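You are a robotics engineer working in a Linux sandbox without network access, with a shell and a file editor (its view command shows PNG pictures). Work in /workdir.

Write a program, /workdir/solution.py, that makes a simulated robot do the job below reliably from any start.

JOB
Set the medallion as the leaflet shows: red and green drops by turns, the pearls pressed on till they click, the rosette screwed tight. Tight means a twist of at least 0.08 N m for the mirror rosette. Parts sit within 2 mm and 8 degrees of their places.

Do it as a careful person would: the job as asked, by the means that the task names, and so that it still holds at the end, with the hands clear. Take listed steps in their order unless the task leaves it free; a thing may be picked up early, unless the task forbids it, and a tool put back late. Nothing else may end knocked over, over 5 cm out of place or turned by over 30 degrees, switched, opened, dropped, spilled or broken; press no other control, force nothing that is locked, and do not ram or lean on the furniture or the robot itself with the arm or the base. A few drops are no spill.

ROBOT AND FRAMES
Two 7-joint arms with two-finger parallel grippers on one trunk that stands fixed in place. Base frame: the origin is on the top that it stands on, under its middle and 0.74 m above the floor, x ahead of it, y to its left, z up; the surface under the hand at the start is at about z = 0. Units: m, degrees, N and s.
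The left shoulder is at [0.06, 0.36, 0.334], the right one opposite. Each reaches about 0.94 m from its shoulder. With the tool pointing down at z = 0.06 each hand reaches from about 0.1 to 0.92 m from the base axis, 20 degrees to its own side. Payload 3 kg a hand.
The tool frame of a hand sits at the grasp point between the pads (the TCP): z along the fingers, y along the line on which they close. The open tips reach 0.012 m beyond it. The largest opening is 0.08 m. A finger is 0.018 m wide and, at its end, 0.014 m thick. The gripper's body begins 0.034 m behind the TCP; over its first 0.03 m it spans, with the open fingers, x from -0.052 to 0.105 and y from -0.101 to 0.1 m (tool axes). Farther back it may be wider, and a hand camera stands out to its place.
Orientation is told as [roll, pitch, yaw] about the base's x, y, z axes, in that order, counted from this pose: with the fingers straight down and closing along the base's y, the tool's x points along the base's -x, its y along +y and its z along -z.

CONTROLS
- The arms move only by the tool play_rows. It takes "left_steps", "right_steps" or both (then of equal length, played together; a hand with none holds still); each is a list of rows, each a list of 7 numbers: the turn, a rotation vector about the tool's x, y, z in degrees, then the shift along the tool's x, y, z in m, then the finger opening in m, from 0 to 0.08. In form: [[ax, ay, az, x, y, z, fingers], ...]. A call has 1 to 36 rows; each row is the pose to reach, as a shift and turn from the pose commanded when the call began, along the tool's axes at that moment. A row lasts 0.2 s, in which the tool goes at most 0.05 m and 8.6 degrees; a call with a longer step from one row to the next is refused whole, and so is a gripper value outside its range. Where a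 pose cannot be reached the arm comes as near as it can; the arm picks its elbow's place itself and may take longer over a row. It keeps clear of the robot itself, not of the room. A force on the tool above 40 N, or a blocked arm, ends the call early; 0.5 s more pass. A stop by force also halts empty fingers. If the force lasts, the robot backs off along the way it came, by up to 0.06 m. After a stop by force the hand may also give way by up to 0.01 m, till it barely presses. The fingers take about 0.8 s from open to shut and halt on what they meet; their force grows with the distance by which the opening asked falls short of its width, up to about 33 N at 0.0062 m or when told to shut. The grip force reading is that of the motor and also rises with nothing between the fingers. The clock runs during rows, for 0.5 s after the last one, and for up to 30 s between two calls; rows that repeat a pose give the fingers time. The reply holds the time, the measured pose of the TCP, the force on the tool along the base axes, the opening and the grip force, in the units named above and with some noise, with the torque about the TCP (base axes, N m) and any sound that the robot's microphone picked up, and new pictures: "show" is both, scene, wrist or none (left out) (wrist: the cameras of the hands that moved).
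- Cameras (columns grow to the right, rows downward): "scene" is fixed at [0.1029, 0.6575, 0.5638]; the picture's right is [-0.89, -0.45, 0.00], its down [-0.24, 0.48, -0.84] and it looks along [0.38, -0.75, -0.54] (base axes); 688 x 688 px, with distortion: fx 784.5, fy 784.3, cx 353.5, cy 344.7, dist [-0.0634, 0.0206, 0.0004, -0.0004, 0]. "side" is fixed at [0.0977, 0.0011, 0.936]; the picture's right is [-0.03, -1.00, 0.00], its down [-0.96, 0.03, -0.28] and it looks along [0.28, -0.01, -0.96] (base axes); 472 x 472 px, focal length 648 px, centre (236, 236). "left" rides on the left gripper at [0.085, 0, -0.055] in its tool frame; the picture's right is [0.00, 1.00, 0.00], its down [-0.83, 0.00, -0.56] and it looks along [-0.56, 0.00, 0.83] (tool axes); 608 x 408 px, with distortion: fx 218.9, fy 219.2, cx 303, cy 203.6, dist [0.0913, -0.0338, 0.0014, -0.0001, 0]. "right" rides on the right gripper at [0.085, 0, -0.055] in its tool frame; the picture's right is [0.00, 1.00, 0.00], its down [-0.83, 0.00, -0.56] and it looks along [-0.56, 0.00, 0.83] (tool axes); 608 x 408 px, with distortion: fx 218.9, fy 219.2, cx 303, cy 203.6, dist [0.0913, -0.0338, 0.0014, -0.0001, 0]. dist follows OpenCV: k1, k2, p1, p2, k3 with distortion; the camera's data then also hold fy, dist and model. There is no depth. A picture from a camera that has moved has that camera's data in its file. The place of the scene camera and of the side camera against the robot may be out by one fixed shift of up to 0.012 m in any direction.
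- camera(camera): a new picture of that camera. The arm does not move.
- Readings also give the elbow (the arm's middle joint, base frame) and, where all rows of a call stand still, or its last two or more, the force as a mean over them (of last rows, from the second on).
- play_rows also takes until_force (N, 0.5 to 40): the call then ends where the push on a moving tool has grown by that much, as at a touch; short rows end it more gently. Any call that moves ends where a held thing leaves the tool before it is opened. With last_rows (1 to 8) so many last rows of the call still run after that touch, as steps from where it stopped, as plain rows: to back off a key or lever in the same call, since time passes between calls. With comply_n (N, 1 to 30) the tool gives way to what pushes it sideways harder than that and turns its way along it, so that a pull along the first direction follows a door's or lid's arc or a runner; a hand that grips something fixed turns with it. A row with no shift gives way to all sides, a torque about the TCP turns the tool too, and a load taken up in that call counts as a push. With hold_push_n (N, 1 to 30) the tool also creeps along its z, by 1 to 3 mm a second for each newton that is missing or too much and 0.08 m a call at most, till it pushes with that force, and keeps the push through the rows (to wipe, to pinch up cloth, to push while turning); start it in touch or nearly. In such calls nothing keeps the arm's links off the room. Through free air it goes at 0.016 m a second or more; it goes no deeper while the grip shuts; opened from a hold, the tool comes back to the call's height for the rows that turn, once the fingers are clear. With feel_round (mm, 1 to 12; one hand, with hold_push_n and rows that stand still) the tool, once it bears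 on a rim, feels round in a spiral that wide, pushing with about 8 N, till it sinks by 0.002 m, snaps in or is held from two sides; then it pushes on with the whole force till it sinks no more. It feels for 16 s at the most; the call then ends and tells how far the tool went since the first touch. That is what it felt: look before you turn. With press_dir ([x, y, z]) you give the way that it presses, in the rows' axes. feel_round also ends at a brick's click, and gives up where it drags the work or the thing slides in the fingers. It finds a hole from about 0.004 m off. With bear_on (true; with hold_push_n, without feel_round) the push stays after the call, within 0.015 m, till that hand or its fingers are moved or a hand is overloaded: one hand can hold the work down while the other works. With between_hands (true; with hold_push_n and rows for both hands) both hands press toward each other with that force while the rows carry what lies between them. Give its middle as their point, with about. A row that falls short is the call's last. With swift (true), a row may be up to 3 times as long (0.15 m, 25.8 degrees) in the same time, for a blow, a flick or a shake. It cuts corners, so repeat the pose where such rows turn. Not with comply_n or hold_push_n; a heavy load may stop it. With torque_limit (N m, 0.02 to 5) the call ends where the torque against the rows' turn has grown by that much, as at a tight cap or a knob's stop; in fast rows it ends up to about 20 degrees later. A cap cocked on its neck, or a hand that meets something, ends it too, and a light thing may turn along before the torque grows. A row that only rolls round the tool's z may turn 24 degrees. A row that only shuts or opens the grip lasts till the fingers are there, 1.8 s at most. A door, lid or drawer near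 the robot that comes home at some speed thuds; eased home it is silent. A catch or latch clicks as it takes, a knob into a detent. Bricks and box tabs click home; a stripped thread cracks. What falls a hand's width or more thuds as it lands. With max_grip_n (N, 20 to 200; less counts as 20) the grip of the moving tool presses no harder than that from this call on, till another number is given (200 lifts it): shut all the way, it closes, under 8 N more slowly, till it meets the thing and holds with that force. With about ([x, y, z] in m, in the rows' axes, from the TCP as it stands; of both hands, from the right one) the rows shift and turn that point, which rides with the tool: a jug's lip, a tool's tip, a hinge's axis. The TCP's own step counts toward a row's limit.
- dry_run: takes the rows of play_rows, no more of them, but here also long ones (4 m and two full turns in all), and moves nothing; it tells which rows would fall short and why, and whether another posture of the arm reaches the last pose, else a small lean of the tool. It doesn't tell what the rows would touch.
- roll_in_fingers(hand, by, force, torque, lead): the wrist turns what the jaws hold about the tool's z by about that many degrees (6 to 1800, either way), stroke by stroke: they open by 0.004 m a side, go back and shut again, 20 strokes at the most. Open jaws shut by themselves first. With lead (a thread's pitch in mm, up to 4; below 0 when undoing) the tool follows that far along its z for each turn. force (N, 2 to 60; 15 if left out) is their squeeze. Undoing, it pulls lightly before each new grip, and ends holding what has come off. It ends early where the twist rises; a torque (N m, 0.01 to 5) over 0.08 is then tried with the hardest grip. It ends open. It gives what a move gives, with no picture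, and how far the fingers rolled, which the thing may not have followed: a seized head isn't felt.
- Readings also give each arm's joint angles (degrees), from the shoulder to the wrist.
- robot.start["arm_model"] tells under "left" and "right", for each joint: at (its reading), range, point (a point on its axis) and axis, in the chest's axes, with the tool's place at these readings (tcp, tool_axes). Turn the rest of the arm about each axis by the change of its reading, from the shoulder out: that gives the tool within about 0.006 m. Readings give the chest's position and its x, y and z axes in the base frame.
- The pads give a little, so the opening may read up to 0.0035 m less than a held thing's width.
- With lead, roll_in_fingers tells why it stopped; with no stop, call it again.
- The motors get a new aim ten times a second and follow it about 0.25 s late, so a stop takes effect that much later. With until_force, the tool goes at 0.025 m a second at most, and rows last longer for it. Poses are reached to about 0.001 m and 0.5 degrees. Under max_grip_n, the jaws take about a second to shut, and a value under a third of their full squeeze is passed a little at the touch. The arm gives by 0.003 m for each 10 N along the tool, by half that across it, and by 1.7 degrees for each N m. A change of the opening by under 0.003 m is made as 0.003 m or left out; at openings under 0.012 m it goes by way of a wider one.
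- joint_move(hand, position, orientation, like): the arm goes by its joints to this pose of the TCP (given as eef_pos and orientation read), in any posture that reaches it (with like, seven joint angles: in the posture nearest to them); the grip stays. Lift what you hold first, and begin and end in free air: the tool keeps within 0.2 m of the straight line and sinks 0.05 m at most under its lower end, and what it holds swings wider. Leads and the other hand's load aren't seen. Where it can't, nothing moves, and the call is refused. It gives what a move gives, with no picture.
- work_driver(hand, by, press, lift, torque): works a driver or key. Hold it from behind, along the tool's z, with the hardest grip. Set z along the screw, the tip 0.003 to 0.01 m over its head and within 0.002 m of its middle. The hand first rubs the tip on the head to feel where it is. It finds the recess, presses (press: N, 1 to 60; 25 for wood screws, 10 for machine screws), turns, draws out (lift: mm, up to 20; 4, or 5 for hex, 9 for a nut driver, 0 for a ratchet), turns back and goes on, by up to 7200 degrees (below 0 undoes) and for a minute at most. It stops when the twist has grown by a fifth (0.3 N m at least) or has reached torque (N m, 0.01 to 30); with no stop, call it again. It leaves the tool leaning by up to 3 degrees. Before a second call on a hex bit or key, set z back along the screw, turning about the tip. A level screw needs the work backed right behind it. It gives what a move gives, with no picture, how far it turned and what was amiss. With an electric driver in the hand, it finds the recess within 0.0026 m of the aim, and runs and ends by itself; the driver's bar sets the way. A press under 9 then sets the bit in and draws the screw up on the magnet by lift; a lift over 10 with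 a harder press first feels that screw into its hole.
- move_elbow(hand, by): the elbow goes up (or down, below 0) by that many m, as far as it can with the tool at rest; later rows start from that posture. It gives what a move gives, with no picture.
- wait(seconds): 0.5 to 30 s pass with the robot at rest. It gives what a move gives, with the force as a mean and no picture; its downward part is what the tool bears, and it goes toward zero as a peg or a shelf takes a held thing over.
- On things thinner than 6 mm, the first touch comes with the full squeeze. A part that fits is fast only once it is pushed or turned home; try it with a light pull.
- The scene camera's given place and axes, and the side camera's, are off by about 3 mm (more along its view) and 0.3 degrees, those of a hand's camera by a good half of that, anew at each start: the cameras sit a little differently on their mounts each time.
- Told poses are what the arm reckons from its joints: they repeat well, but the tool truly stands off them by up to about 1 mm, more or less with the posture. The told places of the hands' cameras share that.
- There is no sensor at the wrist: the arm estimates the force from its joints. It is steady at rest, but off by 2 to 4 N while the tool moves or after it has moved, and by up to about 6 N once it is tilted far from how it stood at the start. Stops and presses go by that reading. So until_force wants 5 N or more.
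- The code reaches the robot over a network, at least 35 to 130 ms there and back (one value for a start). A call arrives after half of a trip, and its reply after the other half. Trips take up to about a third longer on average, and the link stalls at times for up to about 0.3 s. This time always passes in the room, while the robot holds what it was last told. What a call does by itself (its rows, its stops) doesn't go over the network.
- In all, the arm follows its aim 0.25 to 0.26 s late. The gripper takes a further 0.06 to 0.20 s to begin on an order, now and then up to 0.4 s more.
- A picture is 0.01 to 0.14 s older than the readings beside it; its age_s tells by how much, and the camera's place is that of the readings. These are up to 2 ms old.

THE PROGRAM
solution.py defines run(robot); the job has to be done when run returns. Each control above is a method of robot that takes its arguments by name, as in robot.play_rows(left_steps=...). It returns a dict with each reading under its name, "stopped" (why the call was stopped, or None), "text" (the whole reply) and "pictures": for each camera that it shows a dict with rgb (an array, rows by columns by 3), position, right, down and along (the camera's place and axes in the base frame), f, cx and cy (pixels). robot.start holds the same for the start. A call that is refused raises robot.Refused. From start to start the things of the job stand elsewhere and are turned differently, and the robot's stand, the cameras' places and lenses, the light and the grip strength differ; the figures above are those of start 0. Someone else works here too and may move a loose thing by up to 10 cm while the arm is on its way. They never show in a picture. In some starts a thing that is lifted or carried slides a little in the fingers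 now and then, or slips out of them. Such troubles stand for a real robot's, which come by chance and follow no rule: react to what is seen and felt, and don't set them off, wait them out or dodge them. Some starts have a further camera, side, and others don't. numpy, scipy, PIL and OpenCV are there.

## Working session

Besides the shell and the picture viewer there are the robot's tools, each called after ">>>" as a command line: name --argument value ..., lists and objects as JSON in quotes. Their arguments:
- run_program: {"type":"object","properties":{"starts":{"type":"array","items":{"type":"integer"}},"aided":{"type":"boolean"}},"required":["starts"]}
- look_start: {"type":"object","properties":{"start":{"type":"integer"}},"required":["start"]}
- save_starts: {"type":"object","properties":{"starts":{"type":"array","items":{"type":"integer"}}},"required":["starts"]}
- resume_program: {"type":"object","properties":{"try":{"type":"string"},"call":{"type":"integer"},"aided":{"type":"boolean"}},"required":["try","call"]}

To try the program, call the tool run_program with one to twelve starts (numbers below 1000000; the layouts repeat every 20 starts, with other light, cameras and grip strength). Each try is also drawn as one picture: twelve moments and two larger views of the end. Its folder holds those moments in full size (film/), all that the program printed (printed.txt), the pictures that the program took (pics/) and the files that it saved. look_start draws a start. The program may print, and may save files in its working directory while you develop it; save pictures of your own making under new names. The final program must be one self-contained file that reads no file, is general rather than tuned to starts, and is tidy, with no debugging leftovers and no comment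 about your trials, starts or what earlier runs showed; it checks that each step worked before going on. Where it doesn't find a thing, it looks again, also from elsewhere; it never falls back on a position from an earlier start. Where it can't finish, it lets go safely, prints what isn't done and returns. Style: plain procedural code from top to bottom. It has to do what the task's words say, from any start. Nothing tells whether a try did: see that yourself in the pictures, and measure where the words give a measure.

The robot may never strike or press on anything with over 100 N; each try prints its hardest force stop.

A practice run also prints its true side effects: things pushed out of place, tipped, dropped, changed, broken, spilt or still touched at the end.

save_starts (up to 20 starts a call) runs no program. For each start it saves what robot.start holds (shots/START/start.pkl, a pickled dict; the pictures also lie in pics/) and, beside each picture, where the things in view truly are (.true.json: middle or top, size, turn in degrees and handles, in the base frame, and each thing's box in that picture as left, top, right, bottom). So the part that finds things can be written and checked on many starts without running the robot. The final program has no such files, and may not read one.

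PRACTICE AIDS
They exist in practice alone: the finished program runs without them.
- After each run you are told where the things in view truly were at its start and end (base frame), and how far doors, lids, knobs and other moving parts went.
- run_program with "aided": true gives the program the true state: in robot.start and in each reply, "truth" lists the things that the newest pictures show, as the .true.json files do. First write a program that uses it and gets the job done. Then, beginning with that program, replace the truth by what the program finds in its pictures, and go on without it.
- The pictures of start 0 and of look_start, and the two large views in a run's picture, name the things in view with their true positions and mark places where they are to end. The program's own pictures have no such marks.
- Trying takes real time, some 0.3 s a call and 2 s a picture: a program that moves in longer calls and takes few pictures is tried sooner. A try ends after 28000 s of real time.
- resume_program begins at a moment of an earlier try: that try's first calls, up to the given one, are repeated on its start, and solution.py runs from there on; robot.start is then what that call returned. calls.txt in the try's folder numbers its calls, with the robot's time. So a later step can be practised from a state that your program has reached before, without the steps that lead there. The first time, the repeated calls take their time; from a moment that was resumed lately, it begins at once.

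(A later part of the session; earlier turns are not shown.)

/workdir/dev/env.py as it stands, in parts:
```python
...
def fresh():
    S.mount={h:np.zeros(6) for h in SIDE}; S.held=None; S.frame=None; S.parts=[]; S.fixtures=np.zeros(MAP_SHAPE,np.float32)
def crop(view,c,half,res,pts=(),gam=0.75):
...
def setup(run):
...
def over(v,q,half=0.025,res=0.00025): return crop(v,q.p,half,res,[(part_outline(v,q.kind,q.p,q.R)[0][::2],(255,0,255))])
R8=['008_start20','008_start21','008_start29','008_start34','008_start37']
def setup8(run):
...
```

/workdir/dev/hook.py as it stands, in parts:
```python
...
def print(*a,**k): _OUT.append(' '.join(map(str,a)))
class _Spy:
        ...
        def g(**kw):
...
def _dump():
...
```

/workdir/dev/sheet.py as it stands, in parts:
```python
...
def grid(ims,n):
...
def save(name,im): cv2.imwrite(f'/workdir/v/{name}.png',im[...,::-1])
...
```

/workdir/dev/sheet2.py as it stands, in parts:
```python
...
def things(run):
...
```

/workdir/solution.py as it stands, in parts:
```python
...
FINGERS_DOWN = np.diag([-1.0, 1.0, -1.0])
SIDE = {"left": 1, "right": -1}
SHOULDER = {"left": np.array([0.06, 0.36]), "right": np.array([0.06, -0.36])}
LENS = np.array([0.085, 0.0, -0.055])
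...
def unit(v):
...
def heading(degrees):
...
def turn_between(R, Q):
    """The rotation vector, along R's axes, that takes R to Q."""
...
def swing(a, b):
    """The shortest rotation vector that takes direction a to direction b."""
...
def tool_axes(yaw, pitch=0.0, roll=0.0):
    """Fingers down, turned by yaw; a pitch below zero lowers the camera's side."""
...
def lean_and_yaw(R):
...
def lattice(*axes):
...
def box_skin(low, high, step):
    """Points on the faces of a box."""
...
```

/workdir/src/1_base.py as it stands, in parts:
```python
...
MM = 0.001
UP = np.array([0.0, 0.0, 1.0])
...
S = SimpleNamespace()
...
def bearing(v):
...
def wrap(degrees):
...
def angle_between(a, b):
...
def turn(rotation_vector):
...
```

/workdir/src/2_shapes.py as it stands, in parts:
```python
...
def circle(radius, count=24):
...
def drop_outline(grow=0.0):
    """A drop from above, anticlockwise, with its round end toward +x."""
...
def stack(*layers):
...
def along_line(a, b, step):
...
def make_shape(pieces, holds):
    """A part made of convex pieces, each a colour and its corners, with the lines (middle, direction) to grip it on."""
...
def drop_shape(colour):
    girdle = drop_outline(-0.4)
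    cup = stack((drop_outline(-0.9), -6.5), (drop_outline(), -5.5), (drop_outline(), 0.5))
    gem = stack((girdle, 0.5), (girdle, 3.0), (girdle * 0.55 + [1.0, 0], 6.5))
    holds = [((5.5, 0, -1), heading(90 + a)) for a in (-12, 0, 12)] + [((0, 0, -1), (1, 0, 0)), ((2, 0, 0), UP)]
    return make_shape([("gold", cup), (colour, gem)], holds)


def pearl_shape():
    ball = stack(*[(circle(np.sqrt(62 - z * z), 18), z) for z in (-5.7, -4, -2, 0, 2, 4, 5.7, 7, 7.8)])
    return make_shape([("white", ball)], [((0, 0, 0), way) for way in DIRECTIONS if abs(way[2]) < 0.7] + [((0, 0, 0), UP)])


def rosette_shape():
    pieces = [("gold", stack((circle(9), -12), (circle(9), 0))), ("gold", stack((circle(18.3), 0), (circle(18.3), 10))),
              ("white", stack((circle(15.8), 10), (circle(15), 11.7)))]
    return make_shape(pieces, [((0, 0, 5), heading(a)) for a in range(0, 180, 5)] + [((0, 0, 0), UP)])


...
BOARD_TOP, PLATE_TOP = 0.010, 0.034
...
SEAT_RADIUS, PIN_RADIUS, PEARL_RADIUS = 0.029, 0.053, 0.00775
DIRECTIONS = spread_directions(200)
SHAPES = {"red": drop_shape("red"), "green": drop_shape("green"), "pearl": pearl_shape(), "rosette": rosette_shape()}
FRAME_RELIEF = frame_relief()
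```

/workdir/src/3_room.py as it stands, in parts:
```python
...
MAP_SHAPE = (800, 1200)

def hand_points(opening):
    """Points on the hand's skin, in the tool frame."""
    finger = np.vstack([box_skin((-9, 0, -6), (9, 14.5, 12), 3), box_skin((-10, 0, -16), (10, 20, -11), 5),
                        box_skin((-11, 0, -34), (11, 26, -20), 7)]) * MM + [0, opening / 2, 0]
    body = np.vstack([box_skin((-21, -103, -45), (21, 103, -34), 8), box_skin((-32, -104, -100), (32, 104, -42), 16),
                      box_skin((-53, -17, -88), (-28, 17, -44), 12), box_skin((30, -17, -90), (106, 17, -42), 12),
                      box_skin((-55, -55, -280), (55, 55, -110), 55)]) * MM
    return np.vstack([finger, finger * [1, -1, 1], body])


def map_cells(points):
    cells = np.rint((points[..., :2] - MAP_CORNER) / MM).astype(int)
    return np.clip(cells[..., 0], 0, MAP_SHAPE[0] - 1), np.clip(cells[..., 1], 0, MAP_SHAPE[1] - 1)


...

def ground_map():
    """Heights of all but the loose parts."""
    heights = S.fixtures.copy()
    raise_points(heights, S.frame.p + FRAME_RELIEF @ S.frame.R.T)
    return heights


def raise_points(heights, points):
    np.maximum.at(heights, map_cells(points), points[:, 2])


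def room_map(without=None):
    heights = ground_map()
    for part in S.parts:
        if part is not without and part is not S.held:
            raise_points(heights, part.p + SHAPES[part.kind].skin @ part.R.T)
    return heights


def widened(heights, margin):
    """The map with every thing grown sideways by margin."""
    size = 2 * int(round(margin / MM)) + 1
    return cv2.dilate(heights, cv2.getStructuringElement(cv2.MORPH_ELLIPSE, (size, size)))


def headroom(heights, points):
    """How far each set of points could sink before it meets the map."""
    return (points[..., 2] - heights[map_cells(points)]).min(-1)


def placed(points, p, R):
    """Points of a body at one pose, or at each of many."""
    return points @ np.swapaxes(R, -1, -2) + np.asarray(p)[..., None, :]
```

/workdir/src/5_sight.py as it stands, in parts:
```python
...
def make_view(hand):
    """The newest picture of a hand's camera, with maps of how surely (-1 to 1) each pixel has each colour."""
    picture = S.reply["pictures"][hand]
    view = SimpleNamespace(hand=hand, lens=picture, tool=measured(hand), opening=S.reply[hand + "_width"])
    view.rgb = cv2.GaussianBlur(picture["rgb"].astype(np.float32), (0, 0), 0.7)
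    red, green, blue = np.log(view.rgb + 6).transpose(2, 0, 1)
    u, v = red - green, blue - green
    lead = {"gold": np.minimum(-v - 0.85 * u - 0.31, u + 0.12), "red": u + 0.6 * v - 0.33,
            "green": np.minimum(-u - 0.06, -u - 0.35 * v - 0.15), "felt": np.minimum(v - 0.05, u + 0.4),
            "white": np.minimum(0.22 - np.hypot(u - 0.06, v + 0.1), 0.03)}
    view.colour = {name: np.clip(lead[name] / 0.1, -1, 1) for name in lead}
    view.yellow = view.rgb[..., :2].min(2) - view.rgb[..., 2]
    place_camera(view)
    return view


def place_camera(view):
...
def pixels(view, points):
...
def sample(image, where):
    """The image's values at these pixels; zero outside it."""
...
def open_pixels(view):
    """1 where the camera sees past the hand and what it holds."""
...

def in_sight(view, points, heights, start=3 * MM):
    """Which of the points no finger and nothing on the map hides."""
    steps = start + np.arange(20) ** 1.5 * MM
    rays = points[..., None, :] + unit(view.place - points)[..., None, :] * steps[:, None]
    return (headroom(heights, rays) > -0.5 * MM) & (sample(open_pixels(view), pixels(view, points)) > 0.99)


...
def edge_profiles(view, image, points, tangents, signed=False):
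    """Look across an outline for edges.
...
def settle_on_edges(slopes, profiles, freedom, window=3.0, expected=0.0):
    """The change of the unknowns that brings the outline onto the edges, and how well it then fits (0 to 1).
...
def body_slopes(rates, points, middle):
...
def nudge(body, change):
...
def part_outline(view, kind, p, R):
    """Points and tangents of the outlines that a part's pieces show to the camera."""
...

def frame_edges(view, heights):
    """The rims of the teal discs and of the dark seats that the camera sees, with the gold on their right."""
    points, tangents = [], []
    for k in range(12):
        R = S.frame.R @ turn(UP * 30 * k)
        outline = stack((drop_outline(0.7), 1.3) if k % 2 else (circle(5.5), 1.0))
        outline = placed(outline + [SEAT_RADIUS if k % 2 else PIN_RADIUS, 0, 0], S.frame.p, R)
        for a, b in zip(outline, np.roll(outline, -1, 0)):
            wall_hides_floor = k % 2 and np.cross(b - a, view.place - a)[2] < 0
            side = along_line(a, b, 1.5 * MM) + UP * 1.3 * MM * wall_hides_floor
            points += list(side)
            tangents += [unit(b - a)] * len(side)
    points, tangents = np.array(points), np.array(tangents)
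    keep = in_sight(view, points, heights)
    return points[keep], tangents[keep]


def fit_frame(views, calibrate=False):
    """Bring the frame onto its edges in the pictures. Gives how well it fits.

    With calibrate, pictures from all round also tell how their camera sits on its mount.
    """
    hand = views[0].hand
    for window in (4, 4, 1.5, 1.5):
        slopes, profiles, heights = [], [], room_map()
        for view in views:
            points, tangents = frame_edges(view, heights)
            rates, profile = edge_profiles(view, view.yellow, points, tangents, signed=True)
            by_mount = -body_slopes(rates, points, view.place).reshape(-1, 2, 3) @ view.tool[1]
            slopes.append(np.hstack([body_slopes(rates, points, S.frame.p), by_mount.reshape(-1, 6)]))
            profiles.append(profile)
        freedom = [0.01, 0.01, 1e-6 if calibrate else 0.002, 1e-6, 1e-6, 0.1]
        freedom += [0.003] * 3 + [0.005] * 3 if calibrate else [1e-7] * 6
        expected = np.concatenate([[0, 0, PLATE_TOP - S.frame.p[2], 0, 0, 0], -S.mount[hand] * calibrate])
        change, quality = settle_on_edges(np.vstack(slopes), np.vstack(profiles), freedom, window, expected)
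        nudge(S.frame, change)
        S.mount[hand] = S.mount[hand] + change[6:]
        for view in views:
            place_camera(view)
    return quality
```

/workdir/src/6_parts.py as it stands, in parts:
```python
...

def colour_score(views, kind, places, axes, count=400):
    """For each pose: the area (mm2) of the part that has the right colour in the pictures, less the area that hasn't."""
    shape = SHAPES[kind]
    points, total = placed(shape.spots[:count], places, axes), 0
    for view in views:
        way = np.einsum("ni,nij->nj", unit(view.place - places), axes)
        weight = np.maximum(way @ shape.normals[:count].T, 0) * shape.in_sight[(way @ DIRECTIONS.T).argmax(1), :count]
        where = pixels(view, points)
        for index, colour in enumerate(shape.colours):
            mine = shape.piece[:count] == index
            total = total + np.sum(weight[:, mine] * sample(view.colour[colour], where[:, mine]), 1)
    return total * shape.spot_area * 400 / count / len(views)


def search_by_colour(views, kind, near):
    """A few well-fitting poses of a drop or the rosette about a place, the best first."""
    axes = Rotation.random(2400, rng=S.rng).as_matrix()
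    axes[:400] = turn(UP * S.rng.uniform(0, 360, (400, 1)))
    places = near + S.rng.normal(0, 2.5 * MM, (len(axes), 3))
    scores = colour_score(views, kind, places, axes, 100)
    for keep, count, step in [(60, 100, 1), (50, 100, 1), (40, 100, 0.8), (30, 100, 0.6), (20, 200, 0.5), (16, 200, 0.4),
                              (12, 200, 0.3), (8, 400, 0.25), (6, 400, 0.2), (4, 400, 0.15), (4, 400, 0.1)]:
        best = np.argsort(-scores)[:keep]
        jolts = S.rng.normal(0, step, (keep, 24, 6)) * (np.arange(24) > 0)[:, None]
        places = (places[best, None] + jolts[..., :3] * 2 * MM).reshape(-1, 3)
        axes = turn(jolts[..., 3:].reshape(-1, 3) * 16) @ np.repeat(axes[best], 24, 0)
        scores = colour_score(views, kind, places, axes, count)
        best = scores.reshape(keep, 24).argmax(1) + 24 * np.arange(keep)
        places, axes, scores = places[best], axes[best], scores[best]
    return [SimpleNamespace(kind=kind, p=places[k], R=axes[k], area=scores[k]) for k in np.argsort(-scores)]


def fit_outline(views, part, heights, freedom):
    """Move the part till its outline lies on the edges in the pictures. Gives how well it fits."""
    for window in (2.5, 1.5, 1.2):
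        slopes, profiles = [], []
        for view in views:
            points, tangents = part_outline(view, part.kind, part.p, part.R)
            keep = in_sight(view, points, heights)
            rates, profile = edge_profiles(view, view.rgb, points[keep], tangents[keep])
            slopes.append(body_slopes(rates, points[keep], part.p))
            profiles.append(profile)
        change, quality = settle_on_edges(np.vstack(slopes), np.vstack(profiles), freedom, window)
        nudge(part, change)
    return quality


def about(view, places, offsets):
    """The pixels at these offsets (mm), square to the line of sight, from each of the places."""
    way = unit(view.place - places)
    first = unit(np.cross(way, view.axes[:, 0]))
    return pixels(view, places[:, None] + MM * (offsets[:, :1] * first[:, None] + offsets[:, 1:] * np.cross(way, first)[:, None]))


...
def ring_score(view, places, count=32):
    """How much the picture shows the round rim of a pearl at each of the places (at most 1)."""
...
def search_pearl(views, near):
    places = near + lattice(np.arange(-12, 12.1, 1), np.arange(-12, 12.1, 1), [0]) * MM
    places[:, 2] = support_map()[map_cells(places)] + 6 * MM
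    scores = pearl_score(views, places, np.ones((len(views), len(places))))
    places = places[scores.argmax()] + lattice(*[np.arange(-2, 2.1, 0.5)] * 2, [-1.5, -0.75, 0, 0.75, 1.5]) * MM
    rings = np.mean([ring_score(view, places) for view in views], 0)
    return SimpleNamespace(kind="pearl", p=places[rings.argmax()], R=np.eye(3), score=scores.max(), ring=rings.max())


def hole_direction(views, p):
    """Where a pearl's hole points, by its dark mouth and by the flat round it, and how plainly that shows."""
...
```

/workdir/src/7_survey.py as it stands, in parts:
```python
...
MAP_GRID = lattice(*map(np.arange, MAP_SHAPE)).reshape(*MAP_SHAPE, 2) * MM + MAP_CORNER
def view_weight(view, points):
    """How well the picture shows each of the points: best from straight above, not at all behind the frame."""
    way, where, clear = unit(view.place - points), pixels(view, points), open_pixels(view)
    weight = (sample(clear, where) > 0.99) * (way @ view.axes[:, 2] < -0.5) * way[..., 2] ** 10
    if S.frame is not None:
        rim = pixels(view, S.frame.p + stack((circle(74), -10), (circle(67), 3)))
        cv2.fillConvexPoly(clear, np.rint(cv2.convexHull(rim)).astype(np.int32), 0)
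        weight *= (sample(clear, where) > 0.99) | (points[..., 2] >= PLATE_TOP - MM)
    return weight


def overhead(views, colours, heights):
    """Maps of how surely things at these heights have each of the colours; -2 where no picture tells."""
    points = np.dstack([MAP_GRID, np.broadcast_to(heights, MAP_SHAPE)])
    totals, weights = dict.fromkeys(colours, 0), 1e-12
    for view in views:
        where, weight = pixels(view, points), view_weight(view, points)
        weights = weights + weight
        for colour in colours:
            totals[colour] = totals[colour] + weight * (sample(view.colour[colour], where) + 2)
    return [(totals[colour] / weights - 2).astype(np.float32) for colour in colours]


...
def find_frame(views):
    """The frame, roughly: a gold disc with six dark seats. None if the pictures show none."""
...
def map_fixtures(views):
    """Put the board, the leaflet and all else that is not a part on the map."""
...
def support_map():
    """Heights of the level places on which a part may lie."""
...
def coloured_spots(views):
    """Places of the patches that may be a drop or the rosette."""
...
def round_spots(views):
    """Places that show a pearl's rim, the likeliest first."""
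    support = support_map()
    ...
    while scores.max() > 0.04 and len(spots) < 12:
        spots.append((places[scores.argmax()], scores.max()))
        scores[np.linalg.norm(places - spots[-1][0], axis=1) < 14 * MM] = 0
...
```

View /workdir/v/a.png

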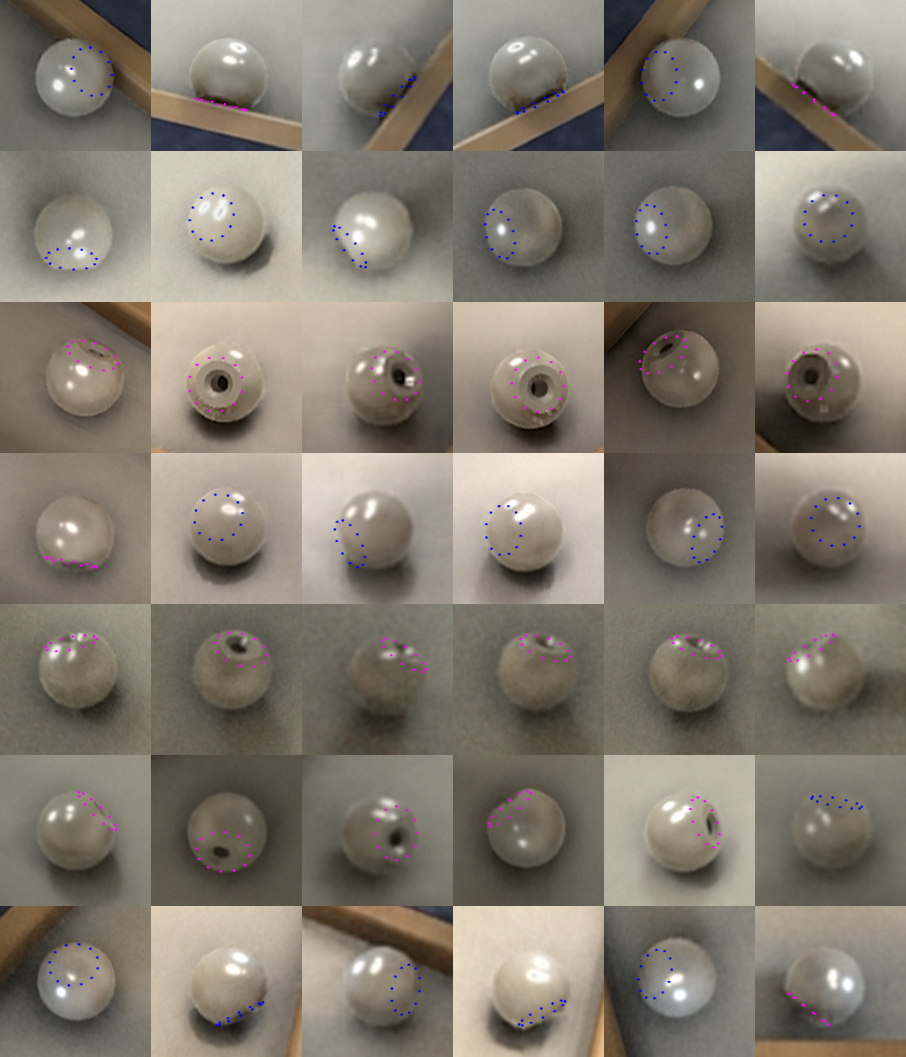

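```bash
cd /workdir; python - <<'E'
s=open('src/6_parts.py').read()
a=s.index("def about(")
s=s[:a]+'''def rate_pose(views, part, heights, freedom):
    """Fit the pose to the edges; then rate it by edges, by colours and by whether it rests on anything."""
    part.fit = fit_outline(views, part, heights, freedom)
    part.area = colour_score(views, part.kind, part.p[None], part.R[None])[0]
    gap = headroom(heights, placed(SHAPES[part.kind].spots, part.p, part.R))
    part.rating = part.area / FULL_AREA[part.kind] + part.fit - 0.04 * np.clip(abs(gap) / MM - 1.5, 0, 5)
    return part


def identify(views, near):
    """The drop or rosette that the pictures show about this place, or None."""
    heights, support = ground_map(), support_map()
    guesses = [guess for kind in FULL_AREA for guess in search_by_colour(views, kind, near)]
    guesses = sorted(guesses, key=lambda guess: -guess.area / FULL_AREA[guess.kind] ** 0.5)[:5]
    poses = []
    for guess in guesses:
        if guess.R[2, 2] > 0.8:
            p = np.append(guess.p[:2], support[map_cells(guess.p)] + SHAPES[guess.kind].bottom)
            level = SimpleNamespace(kind=guess.kind, p=p, R=turn(UP * bearing(guess.R[:, 0])))
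            poses.append(rate_pose(views, level, heights, LEVEL_FIT))
            level.rating += 0.1
        poses.append(rate_pose(views, guess, heights, FREE_FIT))
    S.dbg = poses
    best = max(poses, key=lambda pose: pose.rating)
    return best if best.area > 0.3 * FULL_AREA[best.kind] else None


'''+s[a:]
s=s.replace('''def colour_score(''','''FULL_AREA = {"red": 300, "green": 300, "rosette": 900}
FREE_FIT = [0.005, 0.005, 0.005, 0.2, 0.2, 0.2]
LEVEL_FIT = [0.005, 0.005, 0.0002, 1e-6, 1e-6, 0.2]


def colour_score(''')
open('src/6_parts.py','w').write(s)
E
cd dev; cat > t3.py <<'E'
from env import *
E={};ims=[];t0=time.time();n=0
for run in sh.RUNS:
    for k,c,y,t,V6 in setup(run):
        for V in (V6[:3],V6[3:]):
            if not V or k=='pearl': continue
            near=c+S.rng.normal(0,[3e-3,3e-3,2e-3]); n+=1
            q=identify(V,near)
            if q is None: print('NONE',run,k,c,t); continue
            e=(q.p-c)*1e3; tl=angle_between(q.R[:,2],UP)
            ang=[tl-t, wrap(bearing(q.R[:,0])-y)*(k!='rosette')]
            E.setdefault((k,t>3),[]).append([*e,*ang,q.area,q.fit])
            if q.kind!=k or abs(e).max()>(1.8 if t<3 else 3.5) or abs(ang[0])>(0.1 if t<3 else 9) or abs(ang[1])>(4 if t<3 else 12):
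                print(run[4:],k,q.kind,c*1e3,t,V[0].hand[0],'e',e,np.round(ang),'s %.0f q %.2f'%(q.area,q.fit),[(p.kind[:2],int(angle_between(p.R[:,2],UP)),round(float(p.rating),2)) for p in sorted(S.dbg,key=lambda p:-p.rating)[:5]])
                ims+=[sh.lab(over(v,q),f'{run[9:]} {k} {t}') for v in V]
for k in sorted(E): a=np.array(E[k]); print(k,len(a),'med',np.median(a,0),'sd',a.std(0)[:5],'min',a.min(0)[5:])
print((time.time()-t0)/n); sh.save('a',sh.grid(ims[:36],6))
E
python t3.py
```

```text
start0 rosette green [ 486. -130.   15.] 62.0 r e [-1.94 -4.81  1.23] [85.  0.] s 264 q 0.56 [('gr', 147, 1.43), ('ro', 64, 1.31), ('ro', 65, 1.31), ('ro', 64, 1.3), ('ro', 64, 1.28)]
NONE 007_start1 rosette [ 0.47 -0.15  0.02] 0.0
NONE 007_start3 rosette [ 0.4  -0.2   0.02] 0.0
start6 rosette red [ 486. -124.   15.] 62.0 r e [-1.87 -4.72  1.44] [84. -0.] s 241 q 0.56 [('re', 146, 1.35), ('ro', 62, 1.31), ('ro', 62, 1.29), ('ro', 62, 1.29), ('ro', 62, 1.29)]
NONE 006_start7 rosette [ 0.45 -0.19  0.02] 0.0
start7 green green [486. -58.   7.] 90.0 r e [ 1.16  0.21 -2.25] [12. -2.] s 156 q 0.70 [('gr', 101, 1.21), ('gr', 101, 1.21), ('gr', 101, 1.2), ('gr', 101, 1.2), ('re', 148, 0.87)]
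NONE 006_start8 rosette [ 0.49 -0.19  0.01] 62.0
start8 red red [338. 226.   7.] 0.0 r e [ 1.11  0.42 -1.93] [ 0. -1.] s 219 q 0.67 [('re', 0, 1.5), ('re', 0, 1.5), ('re', 0, 1.5), ('re', 0, 1.49), ('re', 3, 1.38)]
start9 red red [ 300. -156.   17.] 0.0 l e [ 1.85 -0.16 -0.86] [ 0. -4.] s 171 q 0.60 [('re', 0, 1.27), ('re', 0, 1.27), ('re', 0, 1.27), ('re', 0, 1.27), ('re', 3, 1.22)]
start9 red red [467.  94.  17.] 0.0 l e [ 1.67  0.68 -2.09] [ 0. -3.] s 222 q 0.66 [('re', 0, 1.5), ('re', 0, 1.5), ('re', 0, 1.49), ('re', 0, 1.49), ('re', 2, 1.4)]
NONE 006_start9 rosette [ 0.41 -0.18  0.02] 0.0
NONE 007_start11 rosette [ 0.45 -0.21  0.02] 0.0
NONE 007_start12 rosette [ 0.42 -0.16  0.02] 0.0
start12 red red [471. -55.  17.] 0.0 r e [ 0.33  1.84 -0.49] [0. 0.] s 238 q 0.73 [('re', 0, 1.63), ('re', 0, 1.63), ('re', 0, 1.62), ('re', 0, 1.62), ('re', 2, 1.56)]
start14 red red [512. 116.   7.] 90.0 l e [-1.23 -1.31 -5.55] [  -2. -174.] s 153 q 0.64 [('re', 87, 0.95), ('re', 86, 0.89), ('re', 97, 0.89), ('re', 97, 0.88), ('gr', 140, 0.48)]
NONE 007_start14 rosette [ 0.42 -0.07  0.02] 0.0
start18 rosette red [ 487. -179.   14.] 55.0 r e [-6.6   4.58 -2.16] [80. -0.] s 121 q 0.50 [('re', 134, 0.82), ('re', 133, 0.82), ('gr', 175, 0.8), ('re', 157, 0.72), ('gr', 159, 0.7)]
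('green', False) 29 med [  0.06  -0.03  -0.73   0.     0.06 225.37   0.7 ] sd [0.66 0.57 0.29 0.   0.79] min [111.82   0.64]
('green', True) 14 med [  0.42   0.12  -1.24   2.33  -0.65 234.67   0.73] sd [0.38 0.46 0.63 3.21 1.04] min [155.89   0.69]
('red', False) 28 med [  0.02   0.02  -0.73   0.    -0.2  195.85   0.67] sd [0.75 0.6  0.42 0.   1.16] min [124.1   0.6]
('red', True) 16 med [ -0.09  -0.09  -0.97   1.71   0.02 219.81   0.75] sd [ 0.5   0.57  1.31  3.62 42.15] min [152.72   0.62]
('rosette', True) 9 med [  0.8   -0.37   0.11   2.57   0.   350.45   0.63] sd [ 2.54  2.63  1.39 38.87  0.  ] min [120.6   0.5]
0.6422787033594571
```

```bash
cd /workdir/dev; cat > t7.py <<'E'
from env import *
ims=[]
for run in ['007_start1','006_start9','006_start8','007_start18','007_start17','007_start14']:
    for k,c,y,t,V6 in setup(run):
        V=V6[:3]
        if k=='rosette' and run!='007_start14' or run=='007_start14' and t==90:
            if t==90: V=V6[3:]
            G=[rate_pose(V,g,ground_map(),FREE_FIT) for g in search_by_colour(V,k,c)]; q=max(G,key=lambda g:g.rating)
            print(run,t,(q.p-c)*1e3,angle_between(q.R[:,2],UP),q.area,q.fit)
            ims+=[over(v,q,0.028,0.00028) for v in V]
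            for v in V:
                w=SimpleNamespace(**vars(v)); w.lens=dict(v.lens,rgb=(np.dstack([v.colour['gold'],v.colour['white']*3,v.colour['red']]).clip(0,1)*255).astype(np.uint8)); ims.append(crop(w,q.p,0.028,0.00028))
sh.save('a',sh.grid(ims,6))
E
python t7.py
```

```text
007_start1 0.0 [-0.02  0.17  0.49] 1.1331216726101763 12.050136491635909 0.6376253550543018
006_start9 0.0 [0.38 0.91 0.94] 2.20519133874933 96.64009528540169 0.5788574319538018
006_start8 62.0 [ 2.32  0.63 -0.02] 62.431020669222605 258.33413690290246 0.5439466432015863
007_start18 55.0 [ 1.39 -0.09 -0.53] 55.83807476643514 179.37610782547623 0.6129503613893718
007_start17 143.0 [ 0.8  -0.16 -2.62] 140.96409216811605 766.4128835576743 0.6654064068199002
007_start14 90.0 [ 0.19  0.36 -1.78] 97.76536314561562 238.57868609097227 0.7980772950638371
```

View /workdir/v/a.png

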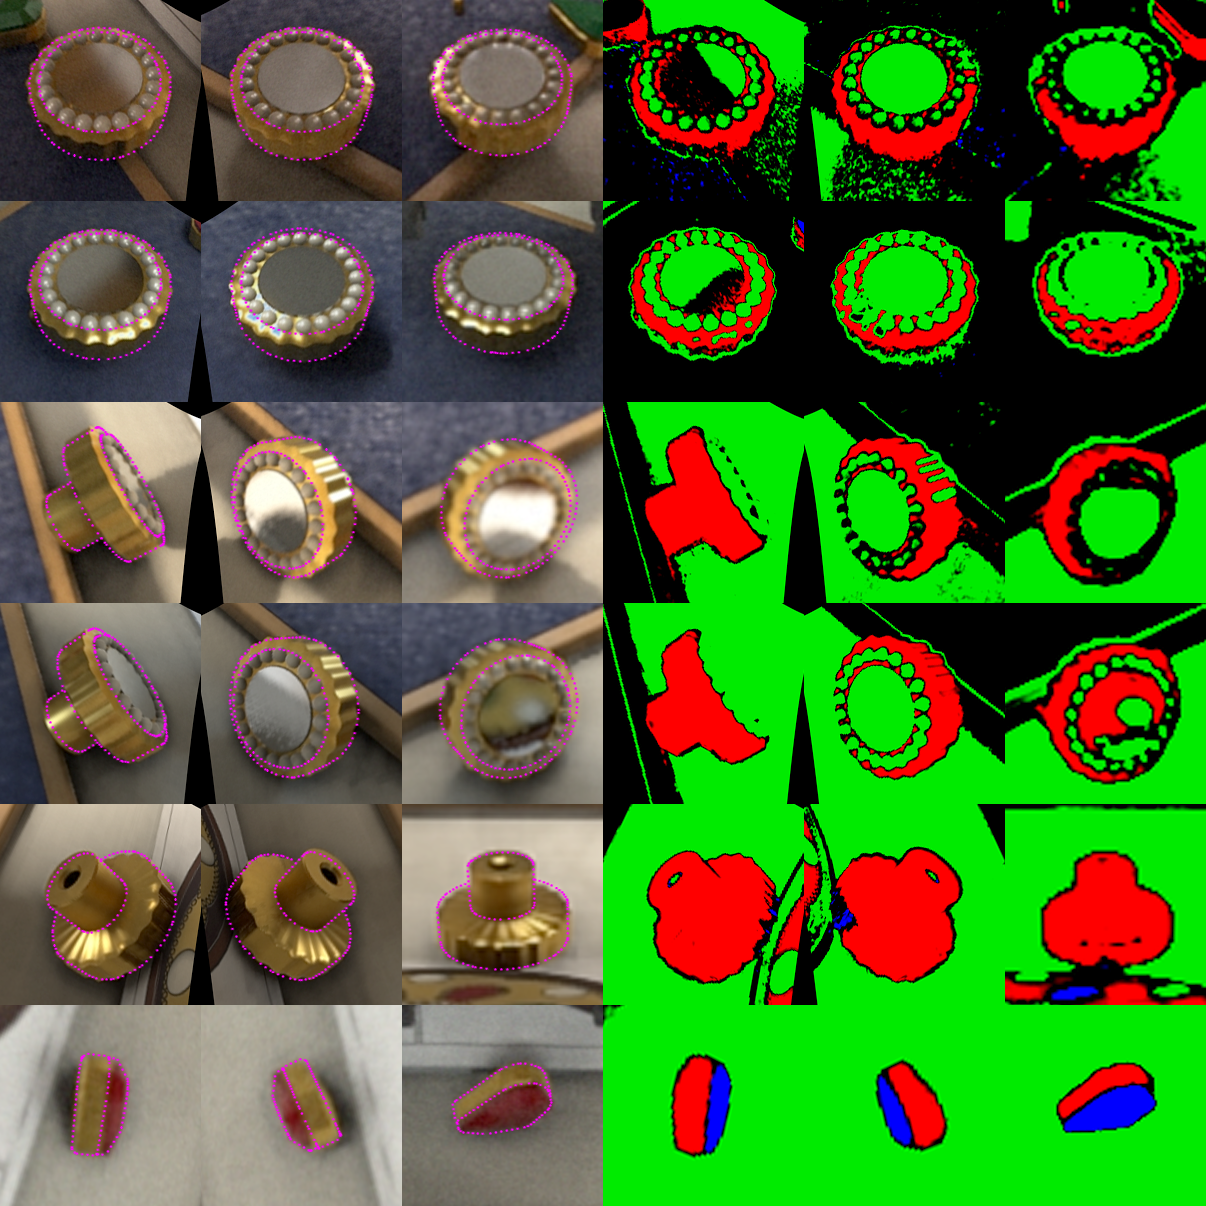

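```bash
cd /workdir; python - <<'E'
s=open('src/6_parts.py').read()
s=s.replace('FULL_AREA = {"red": 300, "green": 300, "rosette": 900}\n','')
s=s.replace("part.area / FULL_AREA[part.kind]","part.area / 300").replace("for kind in FULL_AREA for",'for kind in ("red", "green", "rosette") for').replace("-guess.area / FULL_AREA[guess.kind] ** 0.5","-guess.area").replace("best.area > 0.3 * FULL_AREA[best.kind]","best.area > 70")
s=s.replace('''        best = np.argsort(-scores)[:keep]
''','''        best = np.argsort(-scores)[:keep]
        if keep in (50, 30, 16):
            places[best[-4:]], axes[best[-4:]] = places[best[:4]], axes[best[:4]] @ turn(UP * 180)
''')
open('src/6_parts.py','w').write(s)
s=open('src/5_sight.py').read()
s=s.replace('''    view.yellow =''','''    view.colour["mirror"] = np.where(np.maximum.reduce([lead[name] for name in ("gold", "red", "green")]) > 0, -0.4, 0).astype(np.float32)
    view.yellow =''')
open('src/5_sight.py','w').write(s)
s=open('src/2_shapes.py').read()
s=s.replace('("white", stack((circle(15.8), 10)','("mirror", stack((circle(15.8), 10)')
open('src/2_shapes.py','w').write(s)
E
cd dev; python t3.py
```

```text
NONE 007_start3 rosette [ 0.4  -0.2   0.02] 0.0
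start7 green green [486. -58.   7.] 90.0 r e [ 1.16  0.21 -2.24] [12. -2.] s 157 q 0.70 [('gr', 101, 1.21), ('gr', 102, 1.21), ('gr', 101, 1.21), ('gr', 101, 1.21), ('re', 142, 0.84)]
start8 red red [338. 226.   7.] 0.0 r e [ 1.07  0.41 -1.94] [ 0. -1.] s 219 q 0.67 [('re', 0, 1.5), ('re', 0, 1.5), ('re', 0, 1.49), ('re', 0, 1.49), ('re', 3, 1.37)]
start9 red red [ 300. -156.   17.] 0.0 l e [ 1.85 -0.17 -0.86] [ 0. -4.] s 171 q 0.60 [('re', 0, 1.27), ('re', 0, 1.27), ('re', 0, 1.27), ('re', 0, 1.27), ('re', 4, 1.22)]
start9 red red [467.  94.  17.] 0.0 l e [ 1.78  0.85 -2.01] [ 0. -3.] s 223 q 0.66 [('re', 0, 1.5), ('re', 0, 1.5), ('re', 0, 1.5), ('re', 0, 1.5), ('re', 7, 1.41)]
NONE 006_start9 rosette [ 0.41 -0.18  0.02] 0.0
NONE 007_start12 rosette [ 0.42 -0.16  0.02] 0.0
start12 red red [471. -55.  17.] 0.0 r e [ 0.33  1.84 -0.48] [0. 0.] s 239 q 0.73 [('re', 0, 1.63), ('re', 0, 1.62), ('re', 0, 1.62), ('re', 0, 1.62), ('re', 2, 1.56)]
start14 red red [512. 116.   7.] 90.0 l e [-1.26 -1.3  -5.64] [  -2. -174.] s 153 q 0.64 [('re', 87, 0.95), ('re', 87, 0.94), ('re', 86, 0.9), ('re', 97, 0.88), ('gr', 146, 0.5)]
NONE 007_start14 rosette [ 0.42 -0.07  0.02] 0.0
('green', False) 29 med [  0.06  -0.02  -0.73   0.     0.03 224.17   0.7 ] sd [0.66 0.57 0.29 0.   0.79] min [111.82   0.64]
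('green', True) 14 med [  0.42   0.13  -1.25   2.4   -0.64 235.81   0.73] sd [0.38 0.45 0.65 3.22 1.04] min [155.79   0.69]
('red', False) 28 med [  0.01   0.02  -0.74   0.    -0.19 195.55   0.67] sd [0.76 0.61 0.41 0.   1.17] min [124.11   0.6 ]
('red', True) 16 med [ -0.09  -0.09  -0.97   1.96   0.06 220.1    0.75] sd [ 0.51  0.57  1.33  3.6  42.13] min [152.77   0.62]
('rosette', False) 3 med [ -0.41   0.06   0.58   0.     0.   103.71   0.64] sd [0.16 0.12 0.09 0.   0.  ] min [88.2   0.63]
('rosette', True) 10 med [  1.19  -0.32  -0.26   1.     0.   407.19   0.68] sd [0.46 0.36 0.92 1.73 0.  ] min [208.25   0.55]
0.6684106038166926
```

```bash
cd /workdir; python - <<'E'
s=open('src/6_parts.py').read()
s=s.replace('''    guesses = sorted(guesses, key=lambda guess: -guess.area)[:5]
    poses = []
    for guess in guesses:
''','''    best = max(guesses, key=lambda guess: guess.area)
    guesses += search_by_colour(views, best.kind, np.append(best.p[:2], near[2]))
    poses = []
    for guess in sorted(guesses, key=lambda guess: -guess.area)[:6]:
''').replace("best.area > 70","best.area > 0")
open('src/6_parts.py','w').write(s)
s=open('src/5_sight.py').read()
s=s.replace('''    view.colour["mirror"] = np.where(np.maximum.reduce([lead[name] for name in ("gold", "red", "green")]) > 0, -0.4, 0).astype(np.float32)
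''','''    view.colour["mirror"] = np.where(np.maximum.reduce([lead[name] for name in ("gold", "red", "green", "felt")]) > 0, -0.3, 0.2).astype(np.float32)
''')
open('src/5_sight.py','w').write(s)
E
cd dev; cat >> t3.py <<'E'
fa=[]
for run in sh.RUNS[:5]:
    for k,c,y,t,V6 in setup(run):
        if k=='pearl': q=identify(V6[:3],c); fa.append((int(q.area),q.kind,round(q.fit,2)) if q else 0)
print(fa)
E
python t3.py
```

```text
start7 green green [486. -58.   7.] 90.0 r e [ 1.16  0.2  -2.25] [12. -2.] s 156 q 0.70 [('gr', 102, 1.21), ('gr', 101, 1.2), ('gr', 101, 1.2), ('gr', 101, 1.2), ('gr', 101, 1.2)]
start8 red red [338. 226.   7.] 0.0 r e [ 1.1   0.42 -1.94] [ 0. -1.] s 219 q 0.67 [('re', 0, 1.5), ('re', 0, 1.5), ('re', 0, 1.49), ('re', 0, 1.49), ('re', 0, 1.49)]
start9 red red [ 300. -156.   17.] 0.0 l e [ 1.85 -0.16 -0.86] [ 0. -4.] s 171 q 0.60 [('re', 0, 1.27), ('re', 0, 1.27), ('re', 0, 1.27), ('re', 0, 1.27), ('re', 0, 1.27)]
start9 red red [467.  94.  17.] 0.0 l e [ 1.73  0.77 -2.06] [ 0. -3.] s 222 q 0.66 [('re', 0, 1.5), ('re', 0, 1.5), ('re', 0, 1.5), ('re', 0, 1.5), ('re', 0, 1.5)]
start12 rosette rosette [ 416. -156.   22.] 0.0 r e [0.35 1.91 1.11] [ 0. -0.] s 194 q 0.60 [('ro', 0, 1.35), ('ro', 0, 1.3), ('ro', 0, 1.3), ('ro', 0, 1.29), ('ro', 0, 1.29)]
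start12 red red [471. -55.  17.] 0.0 r e [ 0.34  1.85 -0.5 ] [0. 0.] s 238 q 0.73 [('re', 0, 1.63), ('re', 0, 1.63), ('re', 0, 1.62), ('re', 0, 1.62), ('re', 0, 1.62)]
('green', False) 29 med [  0.06  -0.02  -0.72   0.     0.03 224.54   0.7 ] sd [0.66 0.57 0.29 0.   0.78] min [111.85   0.64]
('green', True) 14 med [  0.42   0.13  -1.24   2.36  -0.48 234.44   0.73] sd [0.38 0.45 0.63 3.22 1.05] min [156.11   0.69]
('red', False) 28 med [  0.01   0.03  -0.74   0.    -0.2  195.95   0.67] sd [0.75 0.61 0.42 0.   1.16] min [124.45   0.6 ]
('red', True) 16 med [ -0.11   0.03  -0.96   2.55   0.02 220.48   0.75] sd [0.42 0.5  0.91 3.56 1.16] min [153.5    0.62]
('rosette', False) 7 med [ -0.14   0.33   0.64   0.     0.   193.69   0.6 ] sd [0.47 0.63 0.26 0.   0.  ] min [133.94   0.58]
('rosette', True) 10 med [  1.26  -0.29  -0.     0.46   0.   460.35   0.68] sd [0.48 0.36 0.95 1.79 0.  ] min [319.15   0.55]
0.9244809975990882
[0, 0, 0, 0, 0, 0, 0, 0, 0, 0, 0, 0, 0, 0, 0, 0, 0, 0, 0, 0, 0, 0, 0, 0, 0, 0, 0, 0, 0, 0]
```

```bash
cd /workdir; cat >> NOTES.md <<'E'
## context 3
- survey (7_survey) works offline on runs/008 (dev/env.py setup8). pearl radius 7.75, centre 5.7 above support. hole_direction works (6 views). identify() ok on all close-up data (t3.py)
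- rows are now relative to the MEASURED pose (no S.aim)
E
python - <<'E'
s=open('src/6_parts.py').read()
a=s.index("def fit_outline"); b=s.index("def rate_pose")
s=s[:a]+'''def fit_outline(views, part, heights, freedom):
    """Move the part till its outline lies on the edges in the pictures. Gives how well it fits."""
    moved = np.zeros(6)
    for window in (2.5, 1.5, 1.2):
        slopes, profiles = [], []
        for view in views:
            points, tangents = part_outline(view, part.kind, part.p, part.R)
            keep = in_sight(view, points, heights)
            rates, profile = edge_profiles(view, view.rgb, points[keep], tangents[keep])
            slopes.append(body_slopes(rates, points[keep], part.p))
            profiles.append(profile)
        change, quality = settle_on_edges(np.vstack(slopes), np.vstack(profiles), freedom, window, -moved)
        nudge(part, change)
        moved += change
    return quality


'''+s[b:]
s=s.replace("best.area > 0","best.area > 50").replace("    S.dbg = poses\n","")
s=s.replace('''    heights, support = ground_map(), support_map()
    guesses''','''    heights, support = ground_map(), support_map()
    for view in views:
        view.colour["gold"][frame_pixels(view) > 0] = np.minimum(view.colour["gold"], 0)[frame_pixels(view) > 0]
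    guesses''')
s=s.replace('''    return SimpleNamespace(kind="pearl", p=places[rings.argmax()], R=np.eye(3), score=scores.max(), ring=rings.max())
''','''    pearl = SimpleNamespace(kind="pearl", p=places[rings.argmax()], R=np.eye(3), score=scores.max(), ring=rings.max())
    fit_outline(views, pearl, ground_map(), [2 * MM] * 3 + [1e-6] * 3)
    return pearl if pearl.score > 0.15 and pearl.ring > 0.28 else None
''')
open('src/6_parts.py','w').write(s)

s=open('src/5_sight.py').read()
s=s.replace('''def in_sight(''','''def frame_pixels(view):
    """1 where the camera sees the frame."""
    mask = np.zeros(view.rgb.shape[:2], np.float32)
    if S.frame is not None:
        rim = pixels(view, S.frame.p + stack((circle(74), -10), (circle(67), 3)))
        cv2.fillConvexPoly(mask, np.rint(cv2.convexHull(rim)).astype(np.int32), 1)
    return mask


def in_sight(''')
a=s.index("def frame_edges"); b=s.index("def fit_frame")
s=s[:a]+'''def frame_edges(view, heights):
    """The rims of the teal discs, the dark seats and the set pearls that the camera sees, with the gold on their right."""
    points, tangents = [], []
    for seat in S.seats:
        if seat.filled and seat.kind == "pearl":
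            rim, ways = part_outline(view, "pearl", *seat_pose(seat))
            points, tangents = points + list(rim[::2]), tangents + list(ways[::2])
        elif not seat.filled and seat.kind != "rosette":
            sunk = seat.kind != "pearl"
            outline = stack((drop_outline(0.7), 1.3) if sunk else (circle(5.5), 1.0))
            outline = placed(outline + [seat.radius, 0, 0], S.frame.p, S.frame.R @ turn(UP * seat.angle))
            for a, b in zip(outline, np.roll(outline, -1, 0)):
                wall_hides_floor = sunk and np.cross(b - a, view.place - a)[2] < 0
                side = along_line(a, b, 1.5 * MM) + UP * 1.3 * MM * wall_hides_floor
                points, tangents = points + list(side), tangents + [unit(b - a)] * len(side)
    points, tangents = np.array(points), np.array(tangents)
    keep = in_sight(view, points, heights)
    return points[keep], tangents[keep]


'''+s[b:]
s=s.replace('''    for window in (4, 4, 1.5, 1.5):
        slopes, profiles, heights = [], [], room_map()
''','''    for window in (4, 4, 1.5, 1.5):
        slopes, profiles, heights = [], [], room_map()
        if S.held is not None:
            raise_points(heights, placed(SHAPES[S.held.kind].skin, *held_pose()))
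''')
open('src/5_sight.py','w').write(s)

s=open('src/7_survey.py').read()
a=s.index("    way, where, clear ="); b=s.index("def overhead")
s=s[:a]+'''    way, where = unit(view.place - points), pixels(view, points)
    shown = (sample(open_pixels(view), where) > 0.99) & (way @ view.axes[:, 2] < -0.5)
    return shown * ((sample(frame_pixels(view), where) == 0) | (points[..., 2] >= PLATE_TOP - MM)) * way[..., 2] ** 10


'''+s[b:]
s=s.replace("spots.append((places[scores.argmax()], scores.max()))","spots.append((places[scores.argmax()], scores.max()))")
open('src/7_survey.py','w').write(s)

s=open('src/2_shapes.py').read()
s=s.replace("holds = [((5.5, 0, -1), heading(90 + a)) for a in (-12, 0, 12)] + [((0, 0, -1), (1, 0, 0)), ((2, 0, 0), UP)]","holds = [((5.5, 0, 1), (0, 1, 0)), ((0, 0, -0.5), (1, 0, 0)), ((2, 0, 0), UP)]")
s=s.replace("[((0, 0, 5), heading(a)) for a in range(0, 180, 5)]","[((0, 0, 5.5), heading(a)) for a in range(0, 180, 5)]")
s=s.replace('''    return make_shape([("white", ball)], [((0, 0, 0), way) for way in DIRECTIONS if abs(way[2]) < 0.7] + [((0, 0, 0), UP)])''','''    return make_shape([("white", ball)], [((0, 0, 0), way) for way in DIRECTIONS if abs(way[2]) < 0.7] + [((0, 0, 1), UP)])''')
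open('src/2_shapes.py','w').write(s)

s=open('src/3_room.py').read()
a=s.index("def ground_map"); b=s.index("def widened")
s=s[:a]+'''def raise_points(heights, points):
    np.maximum.at(heights, map_cells(points), points[:, 2])


def seat_pose(seat):
    """The pose of a part that sits home in this seat."""
    R = S.frame.R @ turn(UP * seat.angle)
    return S.frame.p + R[:, 0] * seat.radius + UP * SHAPES[seat.kind].bottom, R


def ground_map():
    """Heights of all but the parts."""
    heights = S.fixtures.copy()
    if S.frame is not None:
        raise_points(heights, placed(FRAME_RELIEF, S.frame.p, S.frame.R))
    return heights


def room_map(without=None):
    """Heights of all but what is held."""
    heights = ground_map()
    for seat in S.seats:
        if seat.filled:
            raise_points(heights, placed(SHAPES[seat.kind].skin, *seat_pose(seat)))
    for part in S.parts:
        if part is not without and part is not S.held:
            raise_points(heights, placed(SHAPES[part.kind].skin, part.p, part.R))
    return heights


'''+s[b:]
a=s.index("def hand_points"); b=s.index("def map_cells")
s=s[:a]+'''def hand_skin():
    """Points on the shut hand, in the tool frame, and how far each moves as the fingers open."""
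    finger = np.vstack([box_skin((-9, 0, -6), (9, 14.3, 12), 3), box_skin((-10, 0, -16), (10, 20, -11), 5),
                        box_skin((-11, 0, -34), (11, 26, -20), 7)])
    body = np.vstack([box_skin((-21, -103, -45), (21, 103, -34), 8), box_skin((-32, -104, -100), (32, 104, -42), 16),
                      box_skin((-53, -17, -88), (-28, 17, -44), 12), box_skin((30, -17, -90), (106, 17, -42), 12),
                      box_skin((-55, -55, -280), (55, 55, -110), 55)])
    sides = np.repeat([0.5, -0.5, 0], [len(finger), len(finger), len(body)])
    return np.vstack([finger, finger * [1, -1, 1], body]) * MM, sides[:, None] * [0, 1, 0]


HAND_SKIN, HAND_SPREAD = hand_skin()


def hand_points(opening):
    return HAND_SKIN + np.asarray(opening)[..., None, None] * HAND_SPREAD


'''+s[b:]
open('src/3_room.py','w').write(s)
E
cat > src/4_motion.py <<'E'


# ---------------------------------------------------------------- moving the arms

def measured(hand):
    roll, pitch, yaw = S.reply[hand + "_orientation"]
    return np.array(S.reply[hand + "_eef_pos"]), tool_axes(yaw, pitch, roll)


def held_pose():
    (p, R), (q, Q) = measured(S.hand), S.held.in_hand
    return p + R @ q, R @ Q


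def rows_for(hand, poses, opening):
    """Rows count from the measured pose, so that each call makes good what the last one missed."""
    p0, R0 = measured(hand)
    return [[*map(float, turn_between(R0, R)), *map(float, R0.T @ (p - p0)), float(opening)] for p, R in poses]


def play(poses, opening=None, **options):
    """Play the poses as rows of the working hand. True if it got to the last one."""
    hand = S.hand
    S.opening[hand] = S.opening[hand] if opening is None else opening
    for first in range(0, len(poses), 36):
        batch = poses[first:first + 36]
        S.reply = S.robot.play_rows(**{hand + "_steps": rows_for(hand, batch, S.opening[hand])}, **options)
        p, R = measured(hand)
        missed = np.linalg.norm(p - batch[-1][0]) > 12 * MM or np.linalg.norm(turn_between(R, batch[-1][1])) > 3
        if S.reply["stopped"] or "short" in S.reply["text"] or missed:
            return False
    return True


def line(start, end, step=0.04):
    """Rows along the straight way between two poses."""
    (p, R), (q, Q) = start, end
    rotation = turn_between(R, Q)
    count = int(max(np.linalg.norm(q - p) / step, np.linalg.norm(rotation) / 7.5)) + 1
    return [(p + (q - p) * t, R @ turn(rotation * t)) for t in np.arange(1, count + 1) / count]


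def move(p, R, step=0.04, **options):
    return play(line(measured(S.hand), (p, R), step), **options)


def shift(by, step=0.04, **options):
    p, R = measured(S.hand)
    return move(p + by, R, step, **options)


def set_fingers(opening, **options):
    play([measured(S.hand)], opening, **options)
    return S.reply[S.hand + "_width"]


def wrist_twist(hand, p, yaw):
    """How far the last joint stands from the middle of its range, roughly."""
    return wrap(SIDE[hand] * (yaw - bearing(p[..., :2] - SHOULDER[hand])) + 70)


def strain(hand, p, R):
    """How awkward poses are for an arm: by the twist of its wrist, by its reach and by nearness to the robot."""
    twist = abs(wrist_twist(hand, p, bearing(R[..., 1]) - 90))
    reach = np.linalg.norm((p - 0.2 * R[..., 2])[..., :2] - SHOULDER[hand], axis=-1)
    tips = placed(np.array([[0, 0, 0], [0.1, 0, -0.06], [0, 0.1, -0.06], [0, -0.1, -0.06], [0, 0, -0.25]]), p, R)
    gap = np.linalg.norm(tips[..., None, :2] - [SHOULDER["left"], SHOULDER["right"], [0, 0]], axis=-1).min((-1, -2))
    return (twist / 400 + np.maximum(twist - 115, 0) / 25 + np.maximum(abs(reach - 0.53) - 0.2, 0) / 0.04
            + np.maximum(0.135 - gap, 0) / 0.005)


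def route(start, end, points, heights):
    """Rows from pose to pose: up, over whatever stands between, and straight down."""
    hand, (p, R), (q, Q) = S.hand, start, end
    (lean0, yaw0), (lean1, yaw1) = lean_and_yaw(R), lean_and_yaw(Q)
    sweep = wrap(bearing(q[:2] - SHOULDER[hand]) - bearing(p[:2] - SHOULDER[hand]))
    spin = sweep + SIDE[hand] * (wrist_twist(hand, q, yaw1) - wrist_twist(hand, p, yaw0))
    count = int(max(np.linalg.norm(q - p) / 0.01, (abs(spin) + np.linalg.norm(lean1 - lean0)) / 1.8)) // 4 * 4 + 4
    t = np.linspace(0, 1, count + 1)[:, None]
    places = p + (q - p) * t
    axes = turn(lean0 + (lean1 - lean0) * t) @ turn(UP * (yaw0 + spin * t)) @ FINGERS_DOWN
    lowest = places[:, 2] - headroom(heights, placed(points, places, axes)) + 8 * MM
    way = [start]
    for k in range(0, count + 1, 4):
        way.append((np.append(places[k, :2], max(places[k, 2], lowest[max(k - 4, 0):k + 5].max())), axes[k]))
    way.append(end)
    moves = [(a, b) for a, b in zip(way, way[1:]) if np.linalg.norm(a[0] - b[0]) + np.abs(a[1] - b[1]).max() > 1e-6]
    return [row for a, b in moves for row in line(a, b, 0.042)] or [end]


def in_reach(*poses):
    """Ask the robot whether the working hand could go through these poses from where it stands."""
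    stops = [measured(S.hand), *poses]
    rows = []
    for start, end in zip(stops, stops[1:]):
        way = route(start, end, hand_points(0.04)[::9], np.maximum(S.fixtures, 0.04))
        rows += [way[k] for k in np.unique(np.linspace(len(way) - 1, 0, 36 // len(poses)).round().astype(int))]
    try:
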